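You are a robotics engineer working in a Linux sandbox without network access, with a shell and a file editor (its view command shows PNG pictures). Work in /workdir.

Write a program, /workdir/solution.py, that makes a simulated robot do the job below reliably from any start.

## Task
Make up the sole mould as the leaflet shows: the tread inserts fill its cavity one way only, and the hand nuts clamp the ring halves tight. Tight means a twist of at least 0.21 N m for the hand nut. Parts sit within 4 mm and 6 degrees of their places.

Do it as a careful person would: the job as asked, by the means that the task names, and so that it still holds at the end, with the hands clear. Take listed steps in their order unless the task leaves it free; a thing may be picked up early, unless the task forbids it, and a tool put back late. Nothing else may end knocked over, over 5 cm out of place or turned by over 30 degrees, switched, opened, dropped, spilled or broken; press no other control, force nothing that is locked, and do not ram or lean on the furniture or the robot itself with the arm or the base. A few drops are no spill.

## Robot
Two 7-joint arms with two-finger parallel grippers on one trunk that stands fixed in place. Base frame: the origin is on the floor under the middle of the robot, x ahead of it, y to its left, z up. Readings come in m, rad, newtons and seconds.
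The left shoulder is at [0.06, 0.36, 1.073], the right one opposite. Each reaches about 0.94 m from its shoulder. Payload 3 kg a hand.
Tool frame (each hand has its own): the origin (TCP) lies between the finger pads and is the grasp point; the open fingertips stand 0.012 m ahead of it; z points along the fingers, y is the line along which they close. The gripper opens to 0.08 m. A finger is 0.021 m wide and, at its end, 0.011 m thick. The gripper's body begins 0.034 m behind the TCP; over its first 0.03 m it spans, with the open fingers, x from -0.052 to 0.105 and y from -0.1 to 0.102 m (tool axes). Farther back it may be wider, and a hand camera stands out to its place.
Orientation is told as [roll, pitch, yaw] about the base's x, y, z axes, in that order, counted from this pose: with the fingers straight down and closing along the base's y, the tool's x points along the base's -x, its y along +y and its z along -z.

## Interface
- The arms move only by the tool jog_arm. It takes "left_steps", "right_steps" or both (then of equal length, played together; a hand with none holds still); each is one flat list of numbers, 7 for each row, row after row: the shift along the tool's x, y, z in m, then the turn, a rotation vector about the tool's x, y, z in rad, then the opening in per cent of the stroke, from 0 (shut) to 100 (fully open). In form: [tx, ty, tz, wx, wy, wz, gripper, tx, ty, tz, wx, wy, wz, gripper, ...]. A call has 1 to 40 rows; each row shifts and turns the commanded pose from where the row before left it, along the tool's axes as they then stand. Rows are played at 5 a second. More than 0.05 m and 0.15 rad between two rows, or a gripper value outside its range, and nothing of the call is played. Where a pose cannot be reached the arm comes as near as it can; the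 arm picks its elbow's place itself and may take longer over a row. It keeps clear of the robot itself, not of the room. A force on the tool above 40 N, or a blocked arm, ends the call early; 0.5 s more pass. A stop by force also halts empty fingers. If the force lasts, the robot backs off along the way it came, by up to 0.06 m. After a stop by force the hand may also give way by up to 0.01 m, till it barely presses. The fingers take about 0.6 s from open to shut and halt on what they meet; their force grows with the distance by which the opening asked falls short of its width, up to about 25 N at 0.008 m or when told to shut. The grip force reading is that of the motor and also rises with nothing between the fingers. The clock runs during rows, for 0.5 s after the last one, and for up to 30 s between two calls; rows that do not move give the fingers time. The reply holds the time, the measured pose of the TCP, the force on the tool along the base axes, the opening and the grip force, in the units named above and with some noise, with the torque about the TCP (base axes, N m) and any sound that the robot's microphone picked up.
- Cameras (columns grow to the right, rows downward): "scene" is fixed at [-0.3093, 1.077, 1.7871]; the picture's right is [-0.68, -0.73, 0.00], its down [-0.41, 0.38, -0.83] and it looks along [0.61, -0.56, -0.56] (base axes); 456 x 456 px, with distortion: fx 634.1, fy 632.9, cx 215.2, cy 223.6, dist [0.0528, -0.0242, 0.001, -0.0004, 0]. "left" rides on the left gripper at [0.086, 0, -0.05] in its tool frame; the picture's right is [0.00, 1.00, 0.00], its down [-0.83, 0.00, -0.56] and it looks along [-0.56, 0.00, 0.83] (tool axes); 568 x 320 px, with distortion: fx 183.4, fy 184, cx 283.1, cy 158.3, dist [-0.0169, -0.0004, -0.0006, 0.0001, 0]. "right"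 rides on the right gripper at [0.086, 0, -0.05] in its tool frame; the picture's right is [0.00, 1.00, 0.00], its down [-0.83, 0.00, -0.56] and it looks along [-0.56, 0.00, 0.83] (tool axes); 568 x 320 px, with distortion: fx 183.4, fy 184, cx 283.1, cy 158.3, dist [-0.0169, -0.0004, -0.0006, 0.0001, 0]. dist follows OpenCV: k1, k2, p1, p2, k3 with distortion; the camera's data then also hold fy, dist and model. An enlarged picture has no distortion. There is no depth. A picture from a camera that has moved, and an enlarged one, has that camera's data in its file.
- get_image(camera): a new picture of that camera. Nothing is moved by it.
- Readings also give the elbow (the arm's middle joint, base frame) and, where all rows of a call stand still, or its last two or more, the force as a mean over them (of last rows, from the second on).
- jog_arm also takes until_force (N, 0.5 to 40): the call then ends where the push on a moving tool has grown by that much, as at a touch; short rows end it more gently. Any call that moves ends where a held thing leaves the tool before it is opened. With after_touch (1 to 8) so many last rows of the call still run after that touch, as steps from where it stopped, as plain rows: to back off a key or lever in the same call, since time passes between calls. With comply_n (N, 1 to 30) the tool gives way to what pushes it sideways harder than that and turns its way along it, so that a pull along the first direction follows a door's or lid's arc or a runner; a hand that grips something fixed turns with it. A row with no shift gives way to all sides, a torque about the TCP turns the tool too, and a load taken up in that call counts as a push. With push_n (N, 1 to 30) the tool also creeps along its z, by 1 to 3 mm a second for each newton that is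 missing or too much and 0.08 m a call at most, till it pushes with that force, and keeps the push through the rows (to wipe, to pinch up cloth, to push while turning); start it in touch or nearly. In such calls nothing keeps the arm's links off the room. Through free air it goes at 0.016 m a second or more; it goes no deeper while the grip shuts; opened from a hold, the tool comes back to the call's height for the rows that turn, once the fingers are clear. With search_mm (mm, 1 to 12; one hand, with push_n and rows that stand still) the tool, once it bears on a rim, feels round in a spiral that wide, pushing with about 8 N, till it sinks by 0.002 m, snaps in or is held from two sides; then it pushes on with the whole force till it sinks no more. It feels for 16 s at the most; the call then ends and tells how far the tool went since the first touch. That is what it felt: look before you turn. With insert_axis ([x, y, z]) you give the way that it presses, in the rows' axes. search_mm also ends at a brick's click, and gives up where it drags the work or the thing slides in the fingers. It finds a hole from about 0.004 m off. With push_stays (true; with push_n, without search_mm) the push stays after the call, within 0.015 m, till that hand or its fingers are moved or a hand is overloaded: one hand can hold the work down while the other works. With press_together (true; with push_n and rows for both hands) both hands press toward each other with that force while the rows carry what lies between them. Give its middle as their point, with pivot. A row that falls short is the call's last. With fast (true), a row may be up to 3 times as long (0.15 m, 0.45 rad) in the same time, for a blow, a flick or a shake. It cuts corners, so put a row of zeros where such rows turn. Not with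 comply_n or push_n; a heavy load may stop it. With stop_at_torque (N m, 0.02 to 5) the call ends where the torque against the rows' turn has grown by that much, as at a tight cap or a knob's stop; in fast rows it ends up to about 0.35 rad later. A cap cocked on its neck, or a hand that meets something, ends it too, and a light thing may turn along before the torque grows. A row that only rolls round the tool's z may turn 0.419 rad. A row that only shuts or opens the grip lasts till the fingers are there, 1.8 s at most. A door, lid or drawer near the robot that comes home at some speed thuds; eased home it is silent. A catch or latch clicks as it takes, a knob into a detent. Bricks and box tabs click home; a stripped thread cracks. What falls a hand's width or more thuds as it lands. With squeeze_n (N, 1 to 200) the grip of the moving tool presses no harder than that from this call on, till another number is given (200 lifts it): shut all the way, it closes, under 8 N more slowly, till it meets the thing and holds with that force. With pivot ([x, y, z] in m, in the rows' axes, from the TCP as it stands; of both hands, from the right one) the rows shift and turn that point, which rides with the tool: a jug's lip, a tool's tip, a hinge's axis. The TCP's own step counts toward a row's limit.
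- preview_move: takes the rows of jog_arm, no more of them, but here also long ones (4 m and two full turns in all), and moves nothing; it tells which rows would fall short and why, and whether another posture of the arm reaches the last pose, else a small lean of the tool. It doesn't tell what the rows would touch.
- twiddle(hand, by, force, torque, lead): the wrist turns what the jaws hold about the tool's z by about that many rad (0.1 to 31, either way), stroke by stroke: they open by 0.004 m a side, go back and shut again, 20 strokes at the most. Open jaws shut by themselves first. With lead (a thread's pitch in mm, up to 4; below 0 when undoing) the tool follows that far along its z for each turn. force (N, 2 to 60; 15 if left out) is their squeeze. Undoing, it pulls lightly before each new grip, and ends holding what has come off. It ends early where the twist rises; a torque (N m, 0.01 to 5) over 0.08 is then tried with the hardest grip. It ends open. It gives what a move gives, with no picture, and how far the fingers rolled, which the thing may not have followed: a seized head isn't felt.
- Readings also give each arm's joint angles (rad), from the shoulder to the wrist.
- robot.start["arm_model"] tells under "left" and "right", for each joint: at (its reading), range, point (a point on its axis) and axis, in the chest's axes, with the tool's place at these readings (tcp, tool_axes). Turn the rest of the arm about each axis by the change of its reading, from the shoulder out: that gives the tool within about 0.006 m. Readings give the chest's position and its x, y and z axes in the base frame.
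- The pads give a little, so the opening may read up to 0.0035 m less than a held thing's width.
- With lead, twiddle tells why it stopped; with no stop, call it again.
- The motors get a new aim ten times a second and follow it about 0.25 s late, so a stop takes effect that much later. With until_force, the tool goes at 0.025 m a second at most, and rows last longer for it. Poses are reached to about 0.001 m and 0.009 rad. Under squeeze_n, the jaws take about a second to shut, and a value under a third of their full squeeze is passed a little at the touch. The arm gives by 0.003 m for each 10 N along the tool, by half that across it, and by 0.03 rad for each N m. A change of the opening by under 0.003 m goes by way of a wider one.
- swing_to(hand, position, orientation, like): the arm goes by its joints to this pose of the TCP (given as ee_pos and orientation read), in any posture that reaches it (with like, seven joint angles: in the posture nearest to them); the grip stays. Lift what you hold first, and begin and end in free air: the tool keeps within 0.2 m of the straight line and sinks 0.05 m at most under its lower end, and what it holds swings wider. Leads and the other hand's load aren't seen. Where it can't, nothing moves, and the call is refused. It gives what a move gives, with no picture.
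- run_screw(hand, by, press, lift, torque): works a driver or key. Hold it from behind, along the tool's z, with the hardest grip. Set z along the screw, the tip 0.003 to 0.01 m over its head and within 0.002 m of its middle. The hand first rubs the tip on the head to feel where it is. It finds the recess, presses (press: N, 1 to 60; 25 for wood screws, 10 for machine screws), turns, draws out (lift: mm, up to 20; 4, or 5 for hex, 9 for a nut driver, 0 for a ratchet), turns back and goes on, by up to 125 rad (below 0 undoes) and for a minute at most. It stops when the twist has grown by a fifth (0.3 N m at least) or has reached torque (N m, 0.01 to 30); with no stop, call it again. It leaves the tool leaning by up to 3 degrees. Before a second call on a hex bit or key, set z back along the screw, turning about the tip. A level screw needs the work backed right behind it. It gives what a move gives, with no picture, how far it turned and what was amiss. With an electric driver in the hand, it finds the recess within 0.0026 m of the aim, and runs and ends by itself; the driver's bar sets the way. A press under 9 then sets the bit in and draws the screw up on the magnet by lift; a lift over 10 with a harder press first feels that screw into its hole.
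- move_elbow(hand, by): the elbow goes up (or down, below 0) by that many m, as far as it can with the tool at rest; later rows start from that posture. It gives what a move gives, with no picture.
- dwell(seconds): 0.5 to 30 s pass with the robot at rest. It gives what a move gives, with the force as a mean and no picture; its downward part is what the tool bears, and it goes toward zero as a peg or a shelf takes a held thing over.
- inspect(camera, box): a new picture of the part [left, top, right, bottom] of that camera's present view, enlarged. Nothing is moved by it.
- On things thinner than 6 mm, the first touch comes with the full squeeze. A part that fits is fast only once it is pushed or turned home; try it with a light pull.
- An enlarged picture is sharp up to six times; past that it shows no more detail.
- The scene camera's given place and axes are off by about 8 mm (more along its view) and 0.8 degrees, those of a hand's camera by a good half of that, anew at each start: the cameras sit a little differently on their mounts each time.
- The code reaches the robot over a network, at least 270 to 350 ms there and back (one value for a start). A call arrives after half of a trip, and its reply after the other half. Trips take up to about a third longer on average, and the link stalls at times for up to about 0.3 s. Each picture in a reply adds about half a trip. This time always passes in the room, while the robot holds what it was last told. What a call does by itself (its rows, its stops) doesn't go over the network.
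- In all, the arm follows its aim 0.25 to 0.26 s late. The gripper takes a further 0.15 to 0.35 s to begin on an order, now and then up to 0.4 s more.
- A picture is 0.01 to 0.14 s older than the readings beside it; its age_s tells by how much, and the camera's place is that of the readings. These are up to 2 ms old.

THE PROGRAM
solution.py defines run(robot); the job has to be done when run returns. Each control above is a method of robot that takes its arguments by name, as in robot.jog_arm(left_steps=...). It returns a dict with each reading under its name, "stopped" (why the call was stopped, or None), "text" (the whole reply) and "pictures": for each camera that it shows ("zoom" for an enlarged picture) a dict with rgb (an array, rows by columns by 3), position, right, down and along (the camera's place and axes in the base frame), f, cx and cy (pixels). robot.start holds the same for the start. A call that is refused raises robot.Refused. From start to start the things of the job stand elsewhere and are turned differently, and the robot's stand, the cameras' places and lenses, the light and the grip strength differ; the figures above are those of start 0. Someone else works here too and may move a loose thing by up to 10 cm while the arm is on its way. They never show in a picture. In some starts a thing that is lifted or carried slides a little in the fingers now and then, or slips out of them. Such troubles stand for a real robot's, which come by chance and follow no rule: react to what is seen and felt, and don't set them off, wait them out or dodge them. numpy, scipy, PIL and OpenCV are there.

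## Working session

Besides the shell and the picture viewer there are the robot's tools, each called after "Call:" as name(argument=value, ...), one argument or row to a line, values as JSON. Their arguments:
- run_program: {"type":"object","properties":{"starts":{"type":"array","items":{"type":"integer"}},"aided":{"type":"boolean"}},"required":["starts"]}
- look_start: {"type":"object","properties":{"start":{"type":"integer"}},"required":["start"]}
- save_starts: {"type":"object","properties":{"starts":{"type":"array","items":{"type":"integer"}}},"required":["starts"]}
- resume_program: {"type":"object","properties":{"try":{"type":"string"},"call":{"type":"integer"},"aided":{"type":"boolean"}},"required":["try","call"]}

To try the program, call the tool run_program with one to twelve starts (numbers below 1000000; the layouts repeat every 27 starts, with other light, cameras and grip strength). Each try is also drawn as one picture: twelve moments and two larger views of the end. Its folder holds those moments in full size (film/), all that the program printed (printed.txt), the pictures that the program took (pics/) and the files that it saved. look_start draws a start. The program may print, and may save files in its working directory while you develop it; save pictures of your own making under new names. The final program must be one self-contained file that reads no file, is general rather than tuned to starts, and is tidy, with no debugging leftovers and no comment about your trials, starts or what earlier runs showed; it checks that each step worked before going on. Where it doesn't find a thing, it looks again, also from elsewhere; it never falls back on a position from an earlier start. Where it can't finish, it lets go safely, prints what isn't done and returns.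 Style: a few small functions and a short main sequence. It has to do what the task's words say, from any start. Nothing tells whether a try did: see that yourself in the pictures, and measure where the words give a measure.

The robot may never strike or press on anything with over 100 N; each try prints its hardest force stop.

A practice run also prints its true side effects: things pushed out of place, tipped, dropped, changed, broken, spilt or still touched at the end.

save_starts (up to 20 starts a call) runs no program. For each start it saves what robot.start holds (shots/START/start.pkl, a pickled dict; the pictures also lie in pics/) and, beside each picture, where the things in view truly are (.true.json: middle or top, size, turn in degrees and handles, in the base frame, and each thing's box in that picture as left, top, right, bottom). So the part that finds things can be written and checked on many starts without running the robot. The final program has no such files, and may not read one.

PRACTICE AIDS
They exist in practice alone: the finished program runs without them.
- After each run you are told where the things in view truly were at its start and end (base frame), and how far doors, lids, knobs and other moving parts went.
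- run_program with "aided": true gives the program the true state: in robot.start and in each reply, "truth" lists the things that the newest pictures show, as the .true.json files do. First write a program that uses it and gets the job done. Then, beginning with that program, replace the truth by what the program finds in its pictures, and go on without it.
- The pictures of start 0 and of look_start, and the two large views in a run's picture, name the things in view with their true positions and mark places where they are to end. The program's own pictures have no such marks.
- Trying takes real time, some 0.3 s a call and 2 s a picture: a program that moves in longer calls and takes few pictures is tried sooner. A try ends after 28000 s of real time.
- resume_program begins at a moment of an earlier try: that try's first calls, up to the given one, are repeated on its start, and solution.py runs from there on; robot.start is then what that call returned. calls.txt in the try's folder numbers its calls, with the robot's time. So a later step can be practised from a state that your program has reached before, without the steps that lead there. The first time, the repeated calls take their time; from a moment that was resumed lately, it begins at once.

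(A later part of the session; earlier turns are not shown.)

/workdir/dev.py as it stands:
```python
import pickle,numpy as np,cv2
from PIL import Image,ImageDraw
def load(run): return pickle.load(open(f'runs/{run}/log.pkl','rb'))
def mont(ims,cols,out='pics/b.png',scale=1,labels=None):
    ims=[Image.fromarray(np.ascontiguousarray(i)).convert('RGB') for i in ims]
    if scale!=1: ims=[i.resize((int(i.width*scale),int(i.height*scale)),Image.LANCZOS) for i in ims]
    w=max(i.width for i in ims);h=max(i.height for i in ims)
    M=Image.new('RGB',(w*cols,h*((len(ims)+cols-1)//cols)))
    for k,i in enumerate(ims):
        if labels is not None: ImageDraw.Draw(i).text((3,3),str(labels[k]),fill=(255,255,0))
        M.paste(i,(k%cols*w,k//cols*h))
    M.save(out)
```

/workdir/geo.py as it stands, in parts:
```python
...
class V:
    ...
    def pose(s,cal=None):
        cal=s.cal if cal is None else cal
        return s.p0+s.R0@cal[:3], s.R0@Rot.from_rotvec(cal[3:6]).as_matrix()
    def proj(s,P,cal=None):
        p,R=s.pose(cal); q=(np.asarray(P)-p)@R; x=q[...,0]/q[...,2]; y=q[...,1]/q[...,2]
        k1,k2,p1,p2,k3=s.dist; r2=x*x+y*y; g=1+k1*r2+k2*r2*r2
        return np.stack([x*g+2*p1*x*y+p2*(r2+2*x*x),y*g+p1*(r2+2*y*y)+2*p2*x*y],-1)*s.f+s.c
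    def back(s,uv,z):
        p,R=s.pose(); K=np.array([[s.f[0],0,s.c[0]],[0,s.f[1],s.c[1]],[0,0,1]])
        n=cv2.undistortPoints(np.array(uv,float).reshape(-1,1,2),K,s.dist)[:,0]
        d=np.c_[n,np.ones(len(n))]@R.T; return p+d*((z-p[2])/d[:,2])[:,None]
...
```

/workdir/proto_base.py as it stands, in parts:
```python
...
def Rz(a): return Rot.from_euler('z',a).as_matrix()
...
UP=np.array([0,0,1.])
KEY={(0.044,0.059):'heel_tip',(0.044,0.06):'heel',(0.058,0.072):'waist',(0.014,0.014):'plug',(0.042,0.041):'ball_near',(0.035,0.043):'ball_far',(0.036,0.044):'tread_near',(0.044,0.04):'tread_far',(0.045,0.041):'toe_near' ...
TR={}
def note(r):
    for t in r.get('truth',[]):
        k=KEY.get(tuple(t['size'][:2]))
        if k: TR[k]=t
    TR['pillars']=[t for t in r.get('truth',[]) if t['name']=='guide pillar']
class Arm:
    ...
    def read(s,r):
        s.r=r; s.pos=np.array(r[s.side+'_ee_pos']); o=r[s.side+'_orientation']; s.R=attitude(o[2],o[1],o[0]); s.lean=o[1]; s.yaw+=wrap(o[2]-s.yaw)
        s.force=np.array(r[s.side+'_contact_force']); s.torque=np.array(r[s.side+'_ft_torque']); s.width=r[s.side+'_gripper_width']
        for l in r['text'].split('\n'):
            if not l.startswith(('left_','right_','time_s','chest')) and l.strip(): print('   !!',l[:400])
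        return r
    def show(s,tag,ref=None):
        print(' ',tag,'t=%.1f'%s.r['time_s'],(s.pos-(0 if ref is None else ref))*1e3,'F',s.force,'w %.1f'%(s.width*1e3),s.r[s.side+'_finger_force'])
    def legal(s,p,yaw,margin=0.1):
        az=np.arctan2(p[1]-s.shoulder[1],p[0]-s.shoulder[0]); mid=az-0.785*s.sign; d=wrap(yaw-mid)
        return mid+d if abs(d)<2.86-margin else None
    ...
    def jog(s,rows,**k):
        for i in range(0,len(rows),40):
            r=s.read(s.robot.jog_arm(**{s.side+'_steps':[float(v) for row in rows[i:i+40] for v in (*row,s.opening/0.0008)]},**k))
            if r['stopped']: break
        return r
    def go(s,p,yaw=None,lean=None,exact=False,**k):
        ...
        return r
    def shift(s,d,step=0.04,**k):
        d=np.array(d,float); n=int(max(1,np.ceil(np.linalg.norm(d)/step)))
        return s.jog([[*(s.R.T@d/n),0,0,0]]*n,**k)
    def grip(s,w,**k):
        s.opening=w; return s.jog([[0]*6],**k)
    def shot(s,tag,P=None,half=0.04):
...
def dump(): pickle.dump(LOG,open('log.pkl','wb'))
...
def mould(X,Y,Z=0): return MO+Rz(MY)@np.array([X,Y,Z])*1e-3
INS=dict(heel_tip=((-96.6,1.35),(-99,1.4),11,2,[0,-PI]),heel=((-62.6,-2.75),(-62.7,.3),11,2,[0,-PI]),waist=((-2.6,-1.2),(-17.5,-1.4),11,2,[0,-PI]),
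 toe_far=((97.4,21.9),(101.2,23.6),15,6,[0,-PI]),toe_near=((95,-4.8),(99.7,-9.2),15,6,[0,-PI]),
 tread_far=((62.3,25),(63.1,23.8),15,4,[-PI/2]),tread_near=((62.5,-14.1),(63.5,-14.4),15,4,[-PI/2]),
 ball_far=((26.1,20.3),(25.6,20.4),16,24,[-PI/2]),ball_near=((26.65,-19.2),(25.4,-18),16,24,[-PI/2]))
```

View /workdir/pics/b.png

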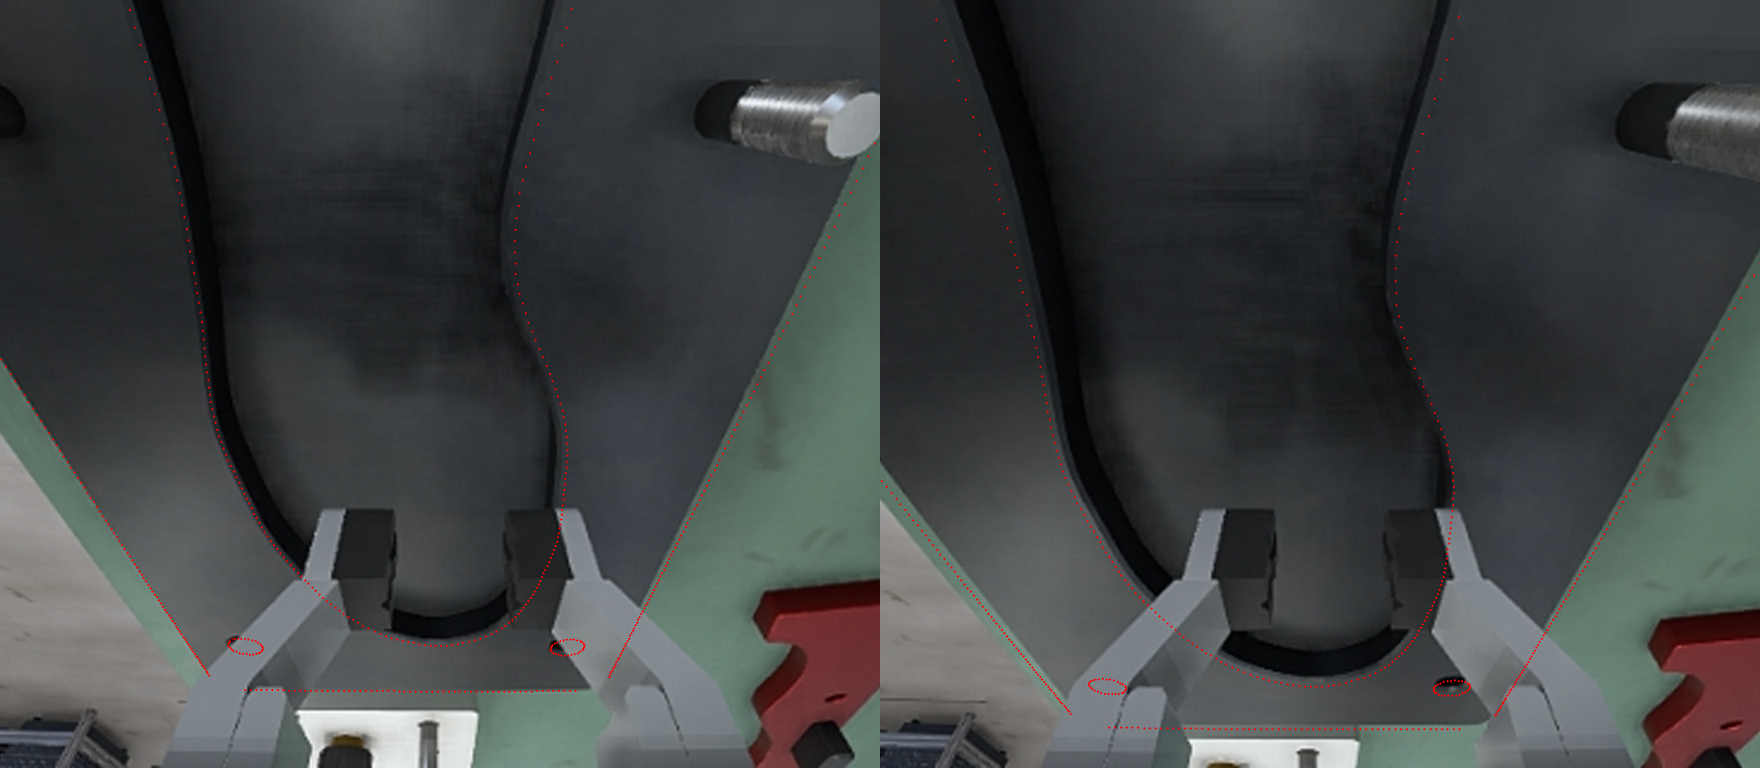

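```bash
cd /workdir; cat > m2.py <<'E'
from geo import *
import sys
L=load(sys.argv[1]); Vs=[V(l) for l in L]; cal=np.load('cal1.npy')[:6]
CAM=np.array([0.086,0,-0.05]); A=np.array([[0,1,0],[-0.827,0,-0.562],[-0.562,0,0.827]])
def feat(v,s):
    g=np.log(v.rgb.astype(np.float32).mean(2)+10); return cv2.GaussianBlur(g,(0,0),s)-cv2.GaussianBlur(g,(0,0),s*3)
ref=Vs[0]; ref.cal=cal
f=feat(ref,1); g=np.hypot(cv2.Sobel(f,cv2.CV_32F,1,0),cv2.Sobel(f,cv2.CV_32F,0,1))
vv,uu=np.nonzero(g>0.15); uv=np.c_[uu,vv].astype(float); P=ref.back(uv,0.768)
m=(abs(P[:,0]-0.6894)<0.0845)&(abs(P[:,1])<0.168)&(uv[:,1]>25)&(uv[:,1]<235)&~((uv[:,1]>160)&(abs(uv[:,0]-283)<95))&(uv[:,0]<395)&(uv[:,0]>175)
m|=(abs(P[:,0]-0.6894-0.0812)<0.004)&(uv[:,1]>100)&(uv[:,1]<200)
m|=(uv[:,1]>213)&(uv[:,1]<232)&(abs(uv[:,0]-287)<38)
P=P[m]; uv=uv[m]; print(len(P))
for v in Vs:
    x=cal.copy()
    for s in (3,1.5,0.9):
        a=map_coordinates(feat(ref,s),uv.T[::-1],order=1); b=feat(v,s)
        r=lambda x:map_coordinates(b,v.proj(P,x).T[::-1],order=1,mode='nearest')-a
        x=least_squares(lambda x:np.r_[r(x),(x[3:]-cal[3:])/0.003*0.05],x,loss='soft_l1',f_scale=0.03,x_scale=1e-3,diff_step=None).x
    p,R=v.pose(x); Rc=Rot.from_rotvec(cal[3:]).as_matrix(); R0=R@Rc.T; p0=p-R0@cal[:3]
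    Rt=R0@A; tcp=p0-Rt@CAM
    cp,cR=v.l['cmd']; e=(tcp-cp)*1e3; er=Rot.from_matrix(Rt@cR.T).as_rotvec()*1e3
    print('%-7s'%v.tag,'vis-cmd',e.round(2),'rot',er.round(1),'meas-vis',((v.l['pos']-tcp)*1e3).round(1),'cam-vis',((v.p0-p0)*1e3).round(1),np.median(abs(r(x))).round(3),'cmd',((cp-Vs[0].l['cmd'][0])*1e3).round(1))
E
python m2.py 011_start1 2>&1 | grep -v Warn | sed 's/  */ /g'
```

```text
5570
arr vis-cmd [-0.82 -2.43 0.37] rot [-0.7 1.6 3. ] meas-vis [ 0.3 -0.1 -1.1] cam-vis [-0. -0. 0.] 0.0 cmd [0. 0. 0.]
dwell vis-cmd [-0.8 -2.42 0.34] rot [-0.8 3.4 3.9] meas-vis [ 0.3 0.4 -1.4] cam-vis [-0.1 -0. 0. ] 0.011 cmd [0. 0. 0.]
lat vis-cmd [-0.74 -2.37 0.12] rot [ 1.4 -3.2 -0.8] meas-vis [ 0.9 -0.1 -0.4] cam-vis [ 1. -0.4 -0.4] 0.016 cmd [ 0.2 -0.2 0. ]
down vis-cmd [-0.33 -2.33 0.24] rot [7.1 9. 6.3] meas-vis [0.1 1.8 1.1] cam-vis [ 1. 0.6 -1.7] 0.027 cmd [ 0.2 -0.2 -12. ]
up vis-cmd [-1. -2.18 0.19] rot [-2.1 4.1 4.9] meas-vis [1. 1.4 0.4] cam-vis [ 1. -0. -0.7] 0.011 cmd [ 0.2 -0.2 0. ]
lat vis-cmd [-1.47 -2.05 0.02] rot [-1. -2.7 -0.1] meas-vis [ 2.9 1.1 -1.4] cam-vis [ 0.3 -0.1 -0.7] 0.017 cmd [1. 0.2 0. ]
down vis-cmd [-0.85 -1.99 0.96] rot [6.8 9.4 5.2] meas-vis [ 0.4 1.5 -2.1] cam-vis [ 0.9 -0.4 -1.6] 0.027 cmd [ 1. 0.2 -12. ]
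up vis-cmd [-1.69 -2.39 0.35] rot [-2. -0. 2.] meas-vis [ 1.1 1.4 -0.5] cam-vis [ 0.7 -0.1 0.3] 0.012 cmd [1. 0.2 0. ]
lat vis-cmd [-0.97 -1.18 0.19] rot [-1.5 8. 7.2] meas-vis [ 1.5 0. -0.5] cam-vis [0.1 0.6 0.6] 0.02 cmd [-0.8 0.5 0. ]
down vis-cmd [-0.61 -1.57 1.32] rot [ 5.4 12. 9.9] meas-vis [ 0.9 1.9 -0.5] cam-vis [-1. 1.2 -1. ] 0.023 cmd [ -0.8 0.5 -12. ]
up vis-cmd [-0.44 -1.55 0.58] rot [-2.5 8.7 7.8] meas-vis [ 0. 0.8 -1.1] cam-vis [-1.6 0.5 0.1] 0.019 cmd [-0.8 0.5 0. ]
lat vis-cmd [-0.98 -1.56 0.34] rot [ 1.7 -0.2 1.7] meas-vis [ 1.1 0.7 -1.1] cam-vis [ 1.5 0.3 -0.7] 0.021 cmd [2. 1.4 0. ]
down vis-cmd [-0.49 -1.88 1.45] rot [ 8. 12.8 11. ] meas-vis [ 0.4 1.2 -0.5] cam-vis [ 1. 1.4 -1.4] 0.025 cmd [ 2. 1.4 -12. ]
up vis-cmd [-1.68 -1.58 0.16] rot [ 1.9 -3.1 -0.7] meas-vis [ 2.1 0.1 -0.9] cam-vis [ 0.5 -0.1 0.2] 0.02 cmd [2. 1.4 0. ]
lat vis-cmd [-0.01 -0.86 0.21] rot [-1. 5.8 5.6] meas-vis [-0.2 0.8 -0.5] cam-vis [-0.2 0.2 -1.3] 0.016 cmd [-1.1 -1.9 0. ]
down vis-cmd [-0.26 -2.11 0.52] rot [ 6.2 10.8 8.7] meas-vis [ 0.8 0.5 -2. ] cam-vis [-0.5 0.7 -1.1] 0.023 cmd [ -1.1 -1.9 -12. ]
up vis-cmd [ 0.04 -0.78 0.43] rot [0.4 9.2 7.3] meas-vis [ 1.7 -0.2 -1.1] cam-vis [ 0.1 -0.9 -0.7] 0.017 cmd [-1.1 -1.9 0. ]
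lat vis-cmd [-0.09 -1.52 0.34] rot [-2.7 9. 8.2] meas-vis [ 1.3 1.3 -0.9] cam-vis [0.5 1.2 0.2] 0.017 cmd [-0.9 0.1 0. ]
down vis-cmd [-0.4 -2.21 0.97] rot [5.9 9.7 7.8] meas-vis [-0.5 0.6 -0.4] cam-vis [-0.9 0.3 -1.2] 0.024 cmd [ -0.9 0.1 -12. ]
up vis-cmd [-0.34 -2.08 0.95] rot [-0.7 7.2 7.4] meas-vis [-0.1 1.3 -0.3] cam-vis [0.5 0.1 0.3] 0.017 cmd [-0.9 0.1 0. ]
lat vis-cmd [-0.76 -1.17 1.35] rot [-3.9 1.4 1.3] meas-vis [0. 0.9 0.1] cam-vis [-0.2 -2. -0.9] 0.02 cmd [-3.5 -0.3 0. ]
down vis-cmd [-0.04 -1.91 0.86] rot [ 3. 11.5 7.9] meas-vis [ 0.3 1.7 -0.8] cam-vis [-0.1 0.8 -0.8] 0.022 cmd [ -3.5 -0.3 -12. ]
up vis-cmd [-1.26 -0.31 0.51] rot [-4.1 1.5 1. ] meas-vis [ 0.8 0.1 -1.1] cam-vis [ 0.4 0. -0.9] 0.021 cmd [-3.5 -0.3 0. ]
lat vis-cmd [-1.31 -1.38 0.58] rot [-2.6 2.7 2. ] meas-vis [ 0.8 1.4 -0.2] cam-vis [-1.4 0.2 0.5] 0.018 cmd [-1.9 -1.1 0. ]
down vis-cmd [-0.13 -1.96 1.65] rot [ 3.7 11.8 8.7] meas-vis [ 0.9 1.6 -0.6] cam-vis [-0.4 0.4 -0.2] 0.022 cmd [ -1.9 -1.1 -12. ]
up vis-cmd [-0.42 -0.94 1.5 ] rot [-3.1 3.4 3. ] meas-vis [ 1.1 0.2 -0.7] cam-vis [ 0.1 -0.9 0.2] 0.019 cmd [-1.9 -1.1 0. ]
dither vis-cmd [-0.71 -1.47 0.93] rot [-2.2 7.3 7.1] meas-vis [ 0. -0.5 -0.8] cam-vis [-0.7 0.6 -0.7] 0.018 cmd [-0.8 -0.5 0. ]
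down vis-cmd [-0.72 -2.35 1.55] rot [ 5.1 11.3 9.2] meas-vis [ 0.6 1.8 -0.4] cam-vis [0.8 0.8 0. ] 0.023 cmd [ -0.8 -0.5 -12. ]
dither vis-cmd [-0.99 -1.1 0.9 ] rot [-0.6 1.2 2.6] meas-vis [ 0.8 -0.1 -0.8] cam-vis [ 0.2 0. -0.4] 0.019 cmd [0.6 1.6 0. ]
down vis-cmd [-0.82 -0.92 1.98] rot [6.2 8.4 6.2] meas-vis [ 0.3 1.2 -2. ] cam-vis [-0.5 0.6 -1.4] 0.024 cmd [ 0.6 1.6 -12. ]
dither vis-cmd [-0.82 -1.87 1.17] rot [-3.7 6.2 6.6] meas-vis [ 0.1 -0.5 -0.1] cam-vis [-0.5 0. 0.9] 0.02 cmd [-0.2 2. 0. ]
down vis-cmd [-0.5 -1.89 1.4 ] rot [ 5.5 10. 7.1] meas-vis [ 1.3 0.9 -0.8] cam-vis [ 0.3 0.3 -1.1] 0.024 cmd [ -0.2 2. -12. ]
dither vis-cmd [-1.49 -2.33 1.44] rot [-1.4 2.9 3.1] meas-vis [ 0.2 -0.4 -0.1] cam-vis [ 0.4 -0.6 -0.2] 0.018 cmd [-1. 0.5 0. ]
down vis-cmd [-0.21 -2.18 2.23] rot [ 4.9 10.3 8.1] meas-vis [-0.7 2.4 -0.4] cam-vis [-0. 0.9 0.3] 0.023 cmd [ -1. 0.5 -12. ]
dither vis-cmd [-1.96 -2.2 1.67] rot [ 1.8 -3.8 0.7] meas-vis [ 2.5 0.8 -0.2] cam-vis [ 0.3 0.8 -0. ] 0.015 cmd [1.4 0.1 0. ]
down vis-cmd [-0.46 -1.95 2.18] rot [ 6.2 10.4 6.9] meas-vis [ 0.3 1.3 -0.7] cam-vis [-0.2 0.2 -1.5] 0.026 cmd [ 1.4 0.1 -12. ]
dither vis-cmd [-0.88 -1.17 1.75] rot [1. 2.9 4.5] meas-vis [ 1. 0.5 -0.6] cam-vis [-0.1 -0.5 0.2] 0.02 cmd [-1.1 -1.4 0. ]
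down vis-cmd [-0.19 -1.85 2.61] rot [4.5 9.2 6.9] meas-vis [ 0.7 0.5 -1.5] cam-vis [ 0.1 0.1 -0.9] 0.022 cmd [ -1.1 -1.4 -12. ]
dither vis-cmd [-0.19 -1.57 1.34] rot [-0.3 4.9 5.7] meas-vis [0.5 0.5 0.2] cam-vis [ 0.9 0.3 -0. ] 0.016 cmd [-0.7 0.3 0. ]
down vis-cmd [-0.58 -1.68 1.91] rot [ 5.4 10.7 8.3] meas-vis [ 1.3 1.1 -0.4] cam-vis [ 0. 0.7 -0.9] 0.023 cmd [ -0.7 0.3 -12. ]
dither vis-cmd [-0.72 -1.44 1.49] rot [-2. 3.8 3.7] meas-vis [ 1.5 -0.4 0.8] cam-vis [-0.7 0.4 1.8] 0.018 cmd [-1.5 -0.3 0. ]
down vis-cmd [-0.43 -1.91 2.31] rot [ 3.9 11.1 8.4] meas-vis [ 0.5 1.1 -1. ] cam-vis [-0.7 0.8 -0.5] 0.023 cmd [ -1.5 -0.3 -12. ]
appr vis-cmd [-0.45 -0.84 2.41] rot [0.7 1.9 4. ] meas-vis [ 1.9 0.8 -1.1] cam-vis [1.4 0.8 0.3] 0.018 cmd [-0.2 0.8 0. ]
down vis-cmd [-0.67 -2.13 2.11] rot [5.6 8.9 6.7] meas-vis [ 0.1 0.4 -2.4] cam-vis [-0.1 1.1 -0.8] 0.023 cmd [ -0.2 0.8 -12. ]
appr vis-cmd [-1.31 -2.07 2.11] rot [0.7 3.3 5.1] meas-vis [ 1.5 1. -1.4] cam-vis [ 0.1 0.4 -0.1] 0.016 cmd [0.3 0.5 0. ]
down vis-cmd [-1. -1.84 2.34] rot [5.3 7.8 5.7] meas-vis [ 0.4 0.7 -0.4] cam-vis [ 0.5 0.8 -2.1] 0.024 cmd [ 0.3 0.5 -12. ]
appr vis-cmd [-1.32 -1.51 1.35] rot [-2. 4.2 4.4] meas-vis [ 0.4 0.5 -1.2] cam-vis [-0.6 0.2 -0.8] 0.019 cmd [-1. -0.2 0. ]
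down vis-cmd [-0.39 -2.11 2.81] rot [ 3.8 10.2 7.9] meas-vis [ 1.1 1. -0.4] cam-vis [-1.1 1.1 0.1] 0.023 cmd [ -1. -0.2 -12. ]
appr vis-cmd [-1.51 -2.02 1.96] rot [ 0.9 -2. 0.3] meas-vis [ 1.2 0.8 -1.4] cam-vis [ 0.5 -0.3 -0.5] 0.02 cmd [1.2 2.2 0. ]
down vis-cmd [-0.65 -2.77 2.81] rot [6.2 8.5 6.5] meas-vis [ 1. 0.7 -1.2] cam-vis [ 0.5 1. -1.5] 0.023 cmd [ 1.2 2.2 -12. ]
appr vis-cmd [-1.94 -2.01 2.35] rot [-3. 0.4 1.5] meas-vis [ 1.8 0.8 -0.8] cam-vis [ 0.6 -1.4 -0.3] 0.021 cmd [-1.9 2.3 0. ]
down vis-cmd [-1.16 -2.38 1.83] rot [2.7 8.6 5.1] meas-vis [ 1.4 0. -2.2] cam-vis [ 1.4 0.8 -0.5] 0.022 cmd [ -1.9 2.3 -12. ]
appr vis-cmd [-1.66 -2.71 1.66] rot [ 2.7 -6.1 -0.3] meas-vis [ 0.1 -0.4 0.6] cam-vis [-0.3 0.9 -0.2] 0.02 cmd [2. 1.2 0. ]
down vis-cmd [-0.92 -2.86 3.05] rot [7.1 9.1 7.3] meas-vis [ 0.2 0.6 -0.2] cam-vis [-0.2 0.7 -2.2] 0.025 cmd [ 2. 1.2 -12. ]
appr vis-cmd [-1.33 -2.83 2.65] rot [2.5 0.4 2.8] meas-vis [ 1.6 0.8 -0.8] cam-vis [0.3 0.5 0.3] 0.019 cmd [ 0.4 -0.5 0. ]
down vis-cmd [-0.55 -2.67 2.24] rot [7.4 8.2 6.9] meas-vis [ 0.8 0.9 -0.9] cam-vis [ 0.9 1. -1.4] 0.023 cmd [ 0.4 -0.5 -12. ]
appr vis-cmd [-1.04 -2.66 2.32] rot [ 1.9 -1.5 0.9] meas-vis [1.9 0.2 1. ] cam-vis [1.4 0.2 0.4] 0.02 cmd [2.2 2.9 0. ]
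down vis-cmd [-0.31 -2.23 2.77] rot [ 6.5 12. 9. ] meas-vis [ 0.1 0.4 -1.5] cam-vis [ 0.2 -0.2 -1.2] 0.025 cmd [ 2.2 2.9 -12. ]
```

```bash
cd /workdir; python - <<'E'
from geo import *
L=load('011_start1')
for l in L[:40]:
    cp,cR=l['cmd']; p=l['pic']; A=np.array([[0,1,0],[-0.827,0,-0.562],[-0.562,0,0.827]]); Rc=np.array([p['right'],p['down'],p['along']]).T@A
    print(l['tag'],((l['pos']-cp)*1e3).round(1),(Rot.from_matrix(l['Rm']@cR.T).as_rotvec()*1e3).round(0),(Rot.from_matrix(Rc@cR.T).as_rotvec()*1e3).round(0),l['q'])
print(L[0]['pic'].keys(),L[0]['pic']['position'],L[0]['pic']['down'])
E
```

```text
arr [-0.5 -2.5 -0.7] [-2.  1.  4.] [-1.  2.  3.] [0.377, 1.026, 0.25, 1.204, -0.262, 0.944, -0.902]
dwell [-0.5 -2.  -1.1] [-0.  3.  4.] [-0.  2.  3.] [0.377, 1.026, 0.25, 1.206, -0.262, 0.942, -0.902]
lat [ 0.1 -2.5 -0.3] [-0.  3.  4.] [-1.  3.  3.] [0.377, 1.03, 0.25, 1.197, -0.26, 0.948, -0.904]
down [-0.2 -0.5  1.3] [-0.  3.  4.] [0. 2. 3.] [0.379, 1.051, 0.246, 1.192, -0.264, 0.932, -0.902]
up [ 0.  -0.8  0.6] [-0.  3.  4.] [-1.  2.  5.] [0.377, 1.026, 0.25, 1.204, -0.262, 0.944, -0.902]
lat [ 1.4 -1.  -1.4] [-2.  3.  4.] [-0.  3.  4.] [0.375, 1.028, 0.25, 1.203, -0.262, 0.944, -0.904]
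down [-0.5 -0.5 -1.1] [-0.  3.  4.] [-0.  3.  5.] [0.379, 1.049, 0.246, 1.194, -0.264, 0.932, -0.904]
up [-0.6 -1.  -0.2] [-2.  3.  6.] [-2.  3.  5.] [0.375, 1.026, 0.25, 1.206, -0.262, 0.942, -0.904]
lat [ 0.5 -1.1 -0.3] [-0.  3.  4.] [-1.  3.  4.] [0.374, 1.018, 0.25, 1.223, -0.262, 0.935, -0.902]
down [0.3 0.4 0.8] [-0.  3.  4.] [-2.  3.  4.] [0.377, 1.04, 0.246, 1.211, -0.264, 0.925, -0.902]
up [-0.4 -0.7 -0.5] [-2.  3.  4.] [-2.  3.  4.] [0.374, 1.019, 0.25, 1.218, -0.262, 0.937, -0.902]
lat [ 0.1 -0.8 -0.8] [-0.  3.  4.] [-2.  2.  4.] [0.374, 1.028, 0.25, 1.201, -0.26, 0.946, -0.908]
down [-0.1 -0.7  0.9] [-0.  3.  4.] [-1.  2.  4.] [0.375, 1.049, 0.246, 1.194, -0.264, 0.932, -0.906]
up [ 0.4 -1.5 -0.7] [-2.  3.  4.] [-1.  2.  4.] [0.374, 1.026, 0.25, 1.204, -0.262, 0.944, -0.906]
lat [-0.2 -0.1 -0.3] [-0.  3.  4.] [-1.  4.  4.] [0.379, 1.025, 0.25, 1.206, -0.262, 0.942, -0.901]
down [ 0.6 -1.6 -1.5] [-0.  3.  4.] [0. 3. 5.] [0.38, 1.049, 0.246, 1.197, -0.264, 0.93, -0.899]
up [ 1.8 -1.  -0.7] [-2.  3.  4.] [-4.  3.  4.] [0.377, 1.025, 0.25, 1.208, -0.262, 0.942, -0.901]
lat [ 1.2 -0.3 -0.6] [-2.  3.  6.] [-3.  3.  4.] [0.374, 1.021, 0.25, 1.215, -0.262, 0.939, -0.902]
down [-0.9 -1.6  0.6] [-0.  3.  4.] [-2.  4.  5.] [0.379, 1.044, 0.246, 1.204, -0.264, 0.927, -0.901]
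up [-0.5 -0.8  0.7] [-2.  3.  4.] [-2.  3.  4.] [0.375, 1.019, 0.25, 1.215, -0.262, 0.941, -0.901]
lat [-0.7 -0.3  1.5] [-0.  3.  4.] [-0.  3.  4.] [0.374, 1.011, 0.251, 1.232, -0.262, 0.932, -0.899]
down [ 0.3 -0.2  0.1] [-0.  3.  4.] [-1.  3.  4.] [0.379, 1.037, 0.248, 1.218, -0.265, 0.92, -0.897]
up [-0.5 -0.2 -0.6] [-0.  3.  6.] [-1.  3.  5.] [0.374, 1.009, 0.251, 1.237, -0.262, 0.929, -0.897]
lat [-0.5 -0.   0.4] [-2.  3.  4.] [-2.  5.  4.] [0.377, 1.018, 0.251, 1.22, -0.262, 0.937, -0.899]
down [ 0.8 -0.4  1.1] [-0.  3.  4.] [-2.  2.  5.] [0.379, 1.042, 0.248, 1.206, -0.264, 0.927, -0.899]
up [ 0.7 -0.7  0.8] [-2.  3.  4.] [-1.  4.  5.] [0.375, 1.018, 0.251, 1.218, -0.262, 0.939, -0.901]
dither [-0.7 -1.9  0.1] [-0.  3.  4.] [-2.  4.  4.] [0.375, 1.019, 0.25, 1.216, -0.262, 0.939, -0.901]
down [-0.1 -0.5  1.2] [-0.  3.  4.] [-1.  3.  3.] [0.379, 1.042, 0.248, 1.204, -0.264, 0.929, -0.901]
dither [-0.2 -1.2  0.1] [-0.  3.  4.] [-1.  4.  4.] [0.372, 1.021, 0.25, 1.213, -0.262, 0.941, -0.906]
down [-0.5  0.2  0. ] [-0.  3.  4.] [-0.  2.  4.] [0.374, 1.04, 0.246, 1.208, -0.264, 0.927, -0.904]
dither [-0.7 -2.3  1.1] [-0.  3.  4.] [-2.  3.  4.] [0.372, 1.018, 0.25, 1.22, -0.262, 0.937, -0.904]
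down [ 0.8 -0.9  0.6] [-0.  3.  4.] [-1.  4.  4.] [0.375, 1.04, 0.246, 1.208, -0.264, 0.925, -0.904]
dither [-1.3 -2.7  1.3] [-0.  3.  4.] [-2.  3.  4.] [0.375, 1.016, 0.251, 1.22, -0.262, 0.939, -0.901]
down [-0.9  0.3  1.8] [-0.  3.  4.] [-1.  5.  4.] [0.377, 1.04, 0.248, 1.206, -0.264, 0.929, -0.902]
dither [ 0.5 -1.4  1.5] [-0.  3.  4.] [-2.  3.  4.] [0.375, 1.025, 0.251, 1.204, -0.262, 0.946, -0.904]
down [-0.2 -0.6  1.5] [-0.  3.  4.] [-1.  4.  3.] [0.379, 1.049, 0.246, 1.19, -0.264, 0.935, -0.904]
dither [ 0.1 -0.6  1.1] [-0.  3.  4.] [-0.  1.  5.] [0.377, 1.019, 0.251, 1.213, -0.262, 0.942, -0.901]
down [ 0.5 -1.3  1.1] [-0.  3.  4.] [-1.  3.  4.] [0.379, 1.044, 0.248, 1.201, -0.264, 0.932, -0.901]
dither [ 0.3 -1.   1.5] [-2.  3.  4.] [-1.  3.  4.] [0.374, 1.019, 0.251, 1.213, -0.262, 0.942, -0.902]
down [ 0.7 -0.6  1.5] [-0.  3.  4.] [-1.  3.  5.] [0.377, 1.04, 0.248, 1.208, -0.265, 0.927, -0.901]
dict_keys(['position', 'right', 'down', 'along', 'f', 'cx', 'cy', 'fy', 'dist', 'model', 'age_s', 'rgb']) [0.704  0.0536 0.8503] [ 0.0033 -0.8267  0.5627]
```

```bash
cd /workdir; python - <<'E'
s=open('proto_base.py').read()
s=s.replace("if not l.startswith(('left_','right_','time_s','chest')) and l.strip(): print('   !!',l[:400])","if not l.startswith(('left_','right_','time_s','chest')) and l.strip() and 'joints allow' not in l and 'as much as was asked' not in l: print('   !!',l[:300])")
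s=s.replace("    def shift(s,d,","""    def line_up(s,p,yaw,lean):
        s.go(p+UP*0.012,yaw,lean); s.go(p+UP*0.012,yaw,lean)
        for i in range(3):
            e=[]
            for k in (2,1,0): s.shift(-UP*0.004); e.append(s.pos-p-UP*0.004*k)
            miss=np.mean(e,0)
            if np.linalg.norm(miss[:2])<0.0006 or i==2: break
            s.go(s.pos+UP*0.012-miss,yaw,lean)
        return miss
    def shift(s,d,""")
s=s.replace("TR['pillars']=","TR['nuts']=[t for t in r.get('truth',[]) if t['name']=='hand nut']\n    TR['pillars']=")
open('proto_base.py','w').write(s)
E
cat > p3.py <<'E'
def knob(name):
    t=TR[name]; k,c=INS[name][:2]; yaw=np.radians(t['yaw'])
    return np.array([*t['centre'][:2],0.748])+Rz(yaw)@np.r_[np.subtract(k,c),0]*1e-3,yaw
def run(robot):
    L,R=Arm(robot,'left'),Arm(robot,'right'); note(robot.start)
    R.go([0.5,-0.4,1.05])
    name='heel_tip'; K=INS[name][0]; k,yaw=knob(name); y=L.legal(k,-PI+yaw-MY)
    p=k+UP*0.012; L.opening=0.034; L.go(p+UP*0.05,y,0); print(L.line_up(p+UP*0.005,y,0)*1e3)
    L.shift(-UP*0.01,0.001,until_force=2); L.shift(UP*0.001); L.grip(0); h=0.0228; L.show('grip',p); L.shot('grip',k,0.03); L.shift(UP*0.06)
    tgt=mould(*K,-8)+UP*h; L.go(tgt+UP*0.04,0,0)
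    for method in ('push','comply','search'):
        for off in (0,1,2,3,4):
            miss=L.line_up(tgt+UP*0.012+[0,off*1e-3,0],0,0); print(method,off,miss*1e3)
            L.shift(-UP*0.017,0.001,until_force=5); L.show('down',tgt)
            if L.pos[2]-tgt[2]>0.0025:
                kw=dict(push=dict(push_n=15),comply=dict(push_n=15,comply_n=1),search=dict(push_n=12,search_mm=4))[method]
                try: L.jog([[0]*6]*10,**kw)
                except robot.Refused as e: print(e)
                L.show(method,tgt); print('     ',L.r['left_orientation'])
            L.shot('in',L.pos-UP*0.012,0.03); print('     ',TR[name]['centre'],TR[name]['yaw'],TR[name]['tilt'])
            L.shift(UP*0.02)
    dump()
E
cat proto_base.py p3.py > solution.py
```

```text
(no output)
```

Call:
run_program(
  starts=[1],
  aided=true,
)

```text
start 1: the program ran to its end; ended at 333 s after 228 calls; force stops 0; side effects: md heel a is still touched; picture: runs/012_start1/film.png
truly, at the start (base frame, m): heel tip insert middle [0.722, 0.331, 0.75], turned 72.0 degrees; heel insert middle [0.843, 0.251, 0.75], turned -58.0 degrees; waist insert middle [0.634, 0.417, 0.75], turned -77.0 degrees; size plug middle [0.645, -0.32, 0.767], turned -83.0 degrees; ball insert middle [0.931, 0.32, 0.75], turned 28.0 degrees; ball insert middle [0.648, 0.25, 0.75], turned -35.0 degrees; tread insert middle [0.739, 0.42, 0.75], turned -116.0 degrees; tread insert middle [0.833, 0.336, 0.75], turned 157.0 degrees; toe insert middle [0.61, 0.324, 0.75], turned -126.0 degrees; toe insert middle [0.755, 0.238, 0.75], turned -88.0 degrees; guide pillar middle [0.698, -0.249, 0.763], turned -90.0 degrees; guide pillar middle [0.698, -0.293, 0.763], turned -90.0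 degrees; guide pillar middle [0.698, -0.337, 0.763], turned -90.0 degrees; guide pillar middle [0.698, -0.381, 0.763], turned -90.0 degrees; ring half middle [0.892, 0.049, 0.755], turned -76.0 degrees; ring half middle [0.912, -0.276, 0.755], turned -80.0 degrees
truly, at the end (base frame, m): heel tip insert middle [0.691, 0.096, 0.795], turned 89.0 degrees; heel insert middle [0.843, 0.251, 0.75], turned -58.0 degrees; waist insert middle [0.634, 0.417, 0.75], turned -77.0 degrees; size plug middle [0.645, -0.32, 0.767], turned -83.0 degrees; ball insert middle [0.931, 0.32, 0.75], turned 28.0 degrees; ball insert middle [0.648, 0.25, 0.75], turned -35.0 degrees; tread insert middle [0.739, 0.42, 0.75], turned -116.0 degrees; tread insert middle [0.833, 0.336, 0.75], turned 157.0 degrees; toe insert middle [0.61, 0.324, 0.75], turned -126.0 degrees; toe insert middle [0.755, 0.238, 0.75], turned -88.0 degrees; guide pillar middle [0.698, -0.249, 0.763], turned -90.0 degrees; guide pillar middle [0.698, -0.293, 0.763], turned -90.0 degrees; guide pillar middle [0.698, -0.337, 0.763], turned -90.0 degrees; guide pillar middle [0.698, -0.381, 0.763], turned -90.0 degrees; ring half middle [0.892, 0.049, 0.755], turned -76.0 degrees; ring half middle [0.912, -0.276, 0.755], turned -80.0 degrees
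, 0.78] 90.0 1
comply 0 [-0.2  0.5  0.1]
  down t=122.0 [ 0.2 -0.3 10.2] F [ 0.   0.4 -0.7] w 10.8 21.7
  comply t=124.8 [-0.1 -0.6  9.5] F [-1.   0.  15.4] w 10.8 21.8
      [0.008, -0.005, -0.008]
      [0.693, 0.093, 0.78] 89.0 2
comply 1 [ 0.2  0.9 -0.1]
  down t=141.3 [-0.6  1.3  9.9] F [-0.5  0.3  0.6] w 10.8 22.3
  comply t=144.1 [-0.4  1.1  9.6] F [-1.3  0.6 15.4] w 10.8 22.3
      [0.002, -0.003, 0.001]
      [0.693, 0.096, 0.78] 90.0 1
comply 2 [-0.6 -0.  -0.2]
  down t=152.6 [0.2 2.5 9.3] F [0.1 0.8 0.3] w 10.8 22.2
  comply t=155.4 [0.6 2.  9. ] F [ 2.1  0.5 12.1] w 10.8 22.1
      [0.013, -0.004, -0.004]
      [0.692, 0.095, 0.78] 89.0 2
comply 3 [ 0.1  0.2 -0.6]
  down t=168.0 [0.3 4.5 9.5] F [-0.2  0.5  0.5] w 10.8 22.6
  comply t=170.8 [0.4 3.7 9.5] F [ 0.9 -0.2 14.8] w 10.8 21.7
      [0.006, -0.005, -0.004]
      [0.693, 0.097, 0.78] 89.0 1
comply 4 [0.  0.3 0.4]
  down t=179.3 [0.2 4.1 8.4] F [-0.3 -0.4 -0.6] w 10.8 22.4
  comply t=182.1 [1.3 4.3 9.5] F [-0.7 -0.7 14.4] w 10.8 22.0
      [-0.004, -0.005, 0.003]
      [0.694, 0.098, 0.78] 90.0 1
search 0 [ 0.4 -0.3 -0. ]
  down t=190.7 [ 2.1 -0.7  9.4] F [ 0.2 -0.2  0.5] w 10.8 21.9
   !! the left tool went since the first touch: [-0.0096, -0.004, -0.0006]
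  search t=205.5 [-9.1 -5.   9.9] F [2.1 2.4 8.1] w 10.7 22.4
      [0.007, 0.001, 0.027]
      [0.684, 0.089, 0.78] 91.0 1
search 1 [-0.5  0.  -0. ]
  down t=218.1 [-1.3  0.7  8.2] F [0.8 0.2 0.4] w 10.7 22.2
   !! the left tool went since the first touch: [0.0058, 0.0067, -0.0004]
  search t=229.2 [5.4 7.6 7.7] F [-1.1  2.2  7. ] w 10.7 22.1
      [0.002, -0.002, 0.0]
      [0.698, 0.102, 0.78] 90.0 0
search 2 [-0.6  0.1  0.7]
  down t=245.8 [0.6 1.3 9.4] F [-0.1 -0.3  0.6] w 10.7 22.0
   !! the left tool went since the first touch: [-0.0027, 0.0, 0.0]
  search t=263.2 [-1.9  1.1  8.9] F [ 1.1 -1.5  6.3] w 10.7 21.3
      [-0.002, -0.003, -0.002]
      [0.69, 0.095, 0.78] 89.0 0
search 3 [ 0.1 -1.3  0.4]
  down t=279.6 [0.6 2.1 8.1] F [ 0.5  1.1 -0.4] w 10.7 21.7
   !! the left tool went since the first touch: [-0.0082, 0.0007, -0.0001]
  search t=297.0 [-7.9  1.9  8.7] F [0.3 0.1 7.3] w 10.7 22.0
      [0.003, 0.004, 0.012]
      [0.685, 0.096, 0.78] 90.0 0
search 4 [ 0.3  1.2 -0.5]
  down t=313.7 [1.1 5.2 9.1] F [-0.4 -0.1  0.4] w 10.7 22.2
   !! the left tool went since the first touch: [0.0001, -0.0008, 0.0]
  search t=331.1 [0.9 3.8 8.4] F [2.1 0.  6.6] w 10.7 21.8
      [-0.002, -0.001, -0.003]
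      [0.693, 0.097, 0.78] 89.0 0
```

```bash
cd /workdir; cut -c1-170 runs/012_start1/printed.txt
```

```text
[ 0.4 -0.1 -0.2]
  grip t=18.3 [-1.6  0.3  2.3] F [ 0.3  0.8 -0.2] w 10.8 22.0
push 0 [0.3 0.5 0.1]
  down t=37.2 [0.3 0.2 9.6] F [ 0.1 -0.1 -0.5] w 10.7 22.3
  push t=40.0 [0.9 0.3 9.2] F [-4.2  1.7 14.1] w 10.8 22.0
      [0.0, -0.003, 0.0]
      [0.694, 0.093, 0.78] 90.0 1
push 1 [ 0.4  0.1 -0.3]
  down t=52.5 [0.5 0.8 9.6] F [0.1 0.1 0. ] w 10.8 22.1
  push t=55.3 [0.8 0.5 9.4] F [-3.3  1.3 14.5] w 10.8 21.3
      [0.002, -0.001, 0.0]
      [0.694, 0.095, 0.78] 90.0 1
push 2 [-0.1 -0.  -0.1]
  down t=71.9 [ 0.5  2.1 10.3] F [ 1.  -0.4  0.4] w 10.8 22.3
  push t=74.7 [2.4 0.1 9.7] F [-3.2  1.8 14.3] w 10.8 21.8
      [0.006, -0.006, 0.001]
      [0.693, 0.095, 0.78] 90.0 2
push 3 [-0.6 -1.2  0.2]
  down t=91.1 [-0.3  2.1  9.5] F [-0.2  0.   1.6] w 10.8 21.9
  push t=93.9 [0.2 1.8 9.3] F [-3.8  1.6 14.3] w 10.8 21.6
      [-0.006, -0.002, 0.0]
      [0.693, 0.096, 0.78] 90.0 1
push 4 [-0.2 -0.5  0.4]
  down t=102.6 [-1.3  4.   9.4] F [-0.4 -0.4 -0.1] w 10.8 21.9
  push t=105.3 [0.8 1.8 9.9] F [-4.   1.4 14.3] w 10.8 21.9
      [0.006, -0.004, 0.001]
      [0.693, 0.096, 0.78] 90.0 1
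comply 0 [-0.2  0.5  0.1]
  down t=122.0 [ 0.2 -0.3 10.2] F [ 0.   0.4 -0.7] w 10.8 21.7
  comply t=124.8 [-0.1 -0.6  9.5] F [-1.   0.  15.4] w 10.8 21.8
      [0.008, -0.005, -0.008]
      [0.693, 0.093, 0.78] 89.0 2
comply 1 [ 0.2  0.9 -0.1]
  down t=141.3 [-0.6  1.3  9.9] F [-0.5  0.3  0.6] w 10.8 22.3
  comply t=144.1 [-0.4  1.1  9.6] F [-1.3  0.6 15.4] w 10.8 22.3
      [0.002, -0.003, 0.001]
      [0.693, 0.096, 0.78] 90.0 1
comply 2 [-0.6 -0.  -0.2]
  down t=152.6 [0.2 2.5 9.3] F [0.1 0.8 0.3] w 10.8 22.2
  comply t=155.4 [0.6 2.  9. ] F [ 2.1  0.5 12.1] w 10.8 22.1
      [0.013, -0.004, -0.004]
      [0.692, 0.095, 0.78] 89.0 2
comply 3 [ 0.1  0.2 -0.6]
  down t=168.0 [0.3 4.5 9.5] F [-0.2  0.5  0.5] w 10.8 22.6
  comply t=170.8 [0.4 3.7 9.5] F [ 0.9 -0.2 14.8] w 10.8 21.7
      [0.006, -0.005, -0.004]
      [0.693, 0.097, 0.78] 89.0 1
comply 4 [0.  0.3 0.4]
  down t=179.3 [0.2 4.1 8.4] F [-0.3 -0.4 -0.6] w 10.8 22.4
  comply t=182.1 [1.3 4.3 9.5] F [-0.7 -0.7 14.4] w 10.8 22.0
      [-0.004, -0.005, 0.003]
      [0.694, 0.098, 0.78] 90.0 1
search 0 [ 0.4 -0.3 -0. ]
  down t=190.7 [ 2.1 -0.7  9.4] F [ 0.2 -0.2  0.5] w 10.8 21.9
   !! the left tool went since the first touch: [-0.0096, -0.004, -0.0006]
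  search t=205.5 [-9.1 -5.   9.9] F [2.1 2.4 8.1] w 10.7 22.4
      [0.007, 0.001, 0.027]
      [0.684, 0.089, 0.78] 91.0 1
search 1 [-0.5  0.  -0. ]
  down t=218.1 [-1.3  0.7  8.2] F [0.8 0.2 0.4] w 10.7 22.2
   !! the left tool went since the first touch: [0.0058, 0.0067, -0.0004]
  search t=229.2 [5.4 7.6 7.7] F [-1.1  2.2  7. ] w 10.7 22.1
      [0.002, -0.002, 0.0]
      [0.698, 0.102, 0.78] 90.0 0
search 2 [-0.6  0.1  0.7]
  down t=245.8 [0.6 1.3 9.4] F [-0.1 -0.3  0.6] w 10.7 22.0
   !! the left tool went since the first touch: [-0.0027, 0.0, 0.0]
  search t=263.2 [-1.9  1.1  8.9] F [ 1.1 -1.5  6.3] w 10.7 21.3
      [-0.002, -0.003, -0.002]
      [0.69, 0.095, 0.78] 89.0 0
search 3 [ 0.1 -1.3  0.4]
  down t=279.6 [0.6 2.1 8.1] F [ 0.5  1.1 -0.4] w 10.7 21.7
   !! the left tool went since the first touch: [-0.0082, 0.0007, -0.0001]
  search t=297.0 [-7.9  1.9  8.7] F [0.3 0.1 7.3] w 10.7 22.0
      [0.003, 0.004, 0.012]
      [0.685, 0.096, 0.78] 90.0 0
search 4 [ 0.3  1.2 -0.5]
  down t=313.7 [1.1 5.2 9.1] F [-0.4 -0.1  0.4] w 10.7 22.2
   !! the left tool went since the first touch: [0.0001, -0.0008, 0.0]
  search t=331.1 [0.9 3.8 8.4] F [2.1 0.  6.6] w 10.7 21.8
      [-0.002, -0.001, -0.003]
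      [0.693, 0.097, 0.78] 89.0 0
```

```bash
cd /workdir; sed -i 's/L.go(tgt+UP\*0.04,0,0)/L.go(tgt+UP*0.04,-PI,0)/; s/off\*1e-3,0\],0,0)/off*1e-3,0],-PI,0)/' p3.py; sed -i 's/^    dump()/    L.shift(UP*0.02); L.go([0.72,0.3,0.8]); L.go([0.72,0.3,0.764]); L.grip(0.03); L.shift(UP*0.05); dump()/' p3.py; sed -i "s/^        for off in (0,1,2,3,4)/        for off in (1,2,3,4)/; s/print('     ',TR\[name\]\['centre'\]/print('     ',L.r['left_orientation'],TR[name]['centre']/; s/; print('     ',L.r\['left_orientation'\])$//" p3.py; cat proto_base.py p3.py > solution.py
```

```text
(no output)
```

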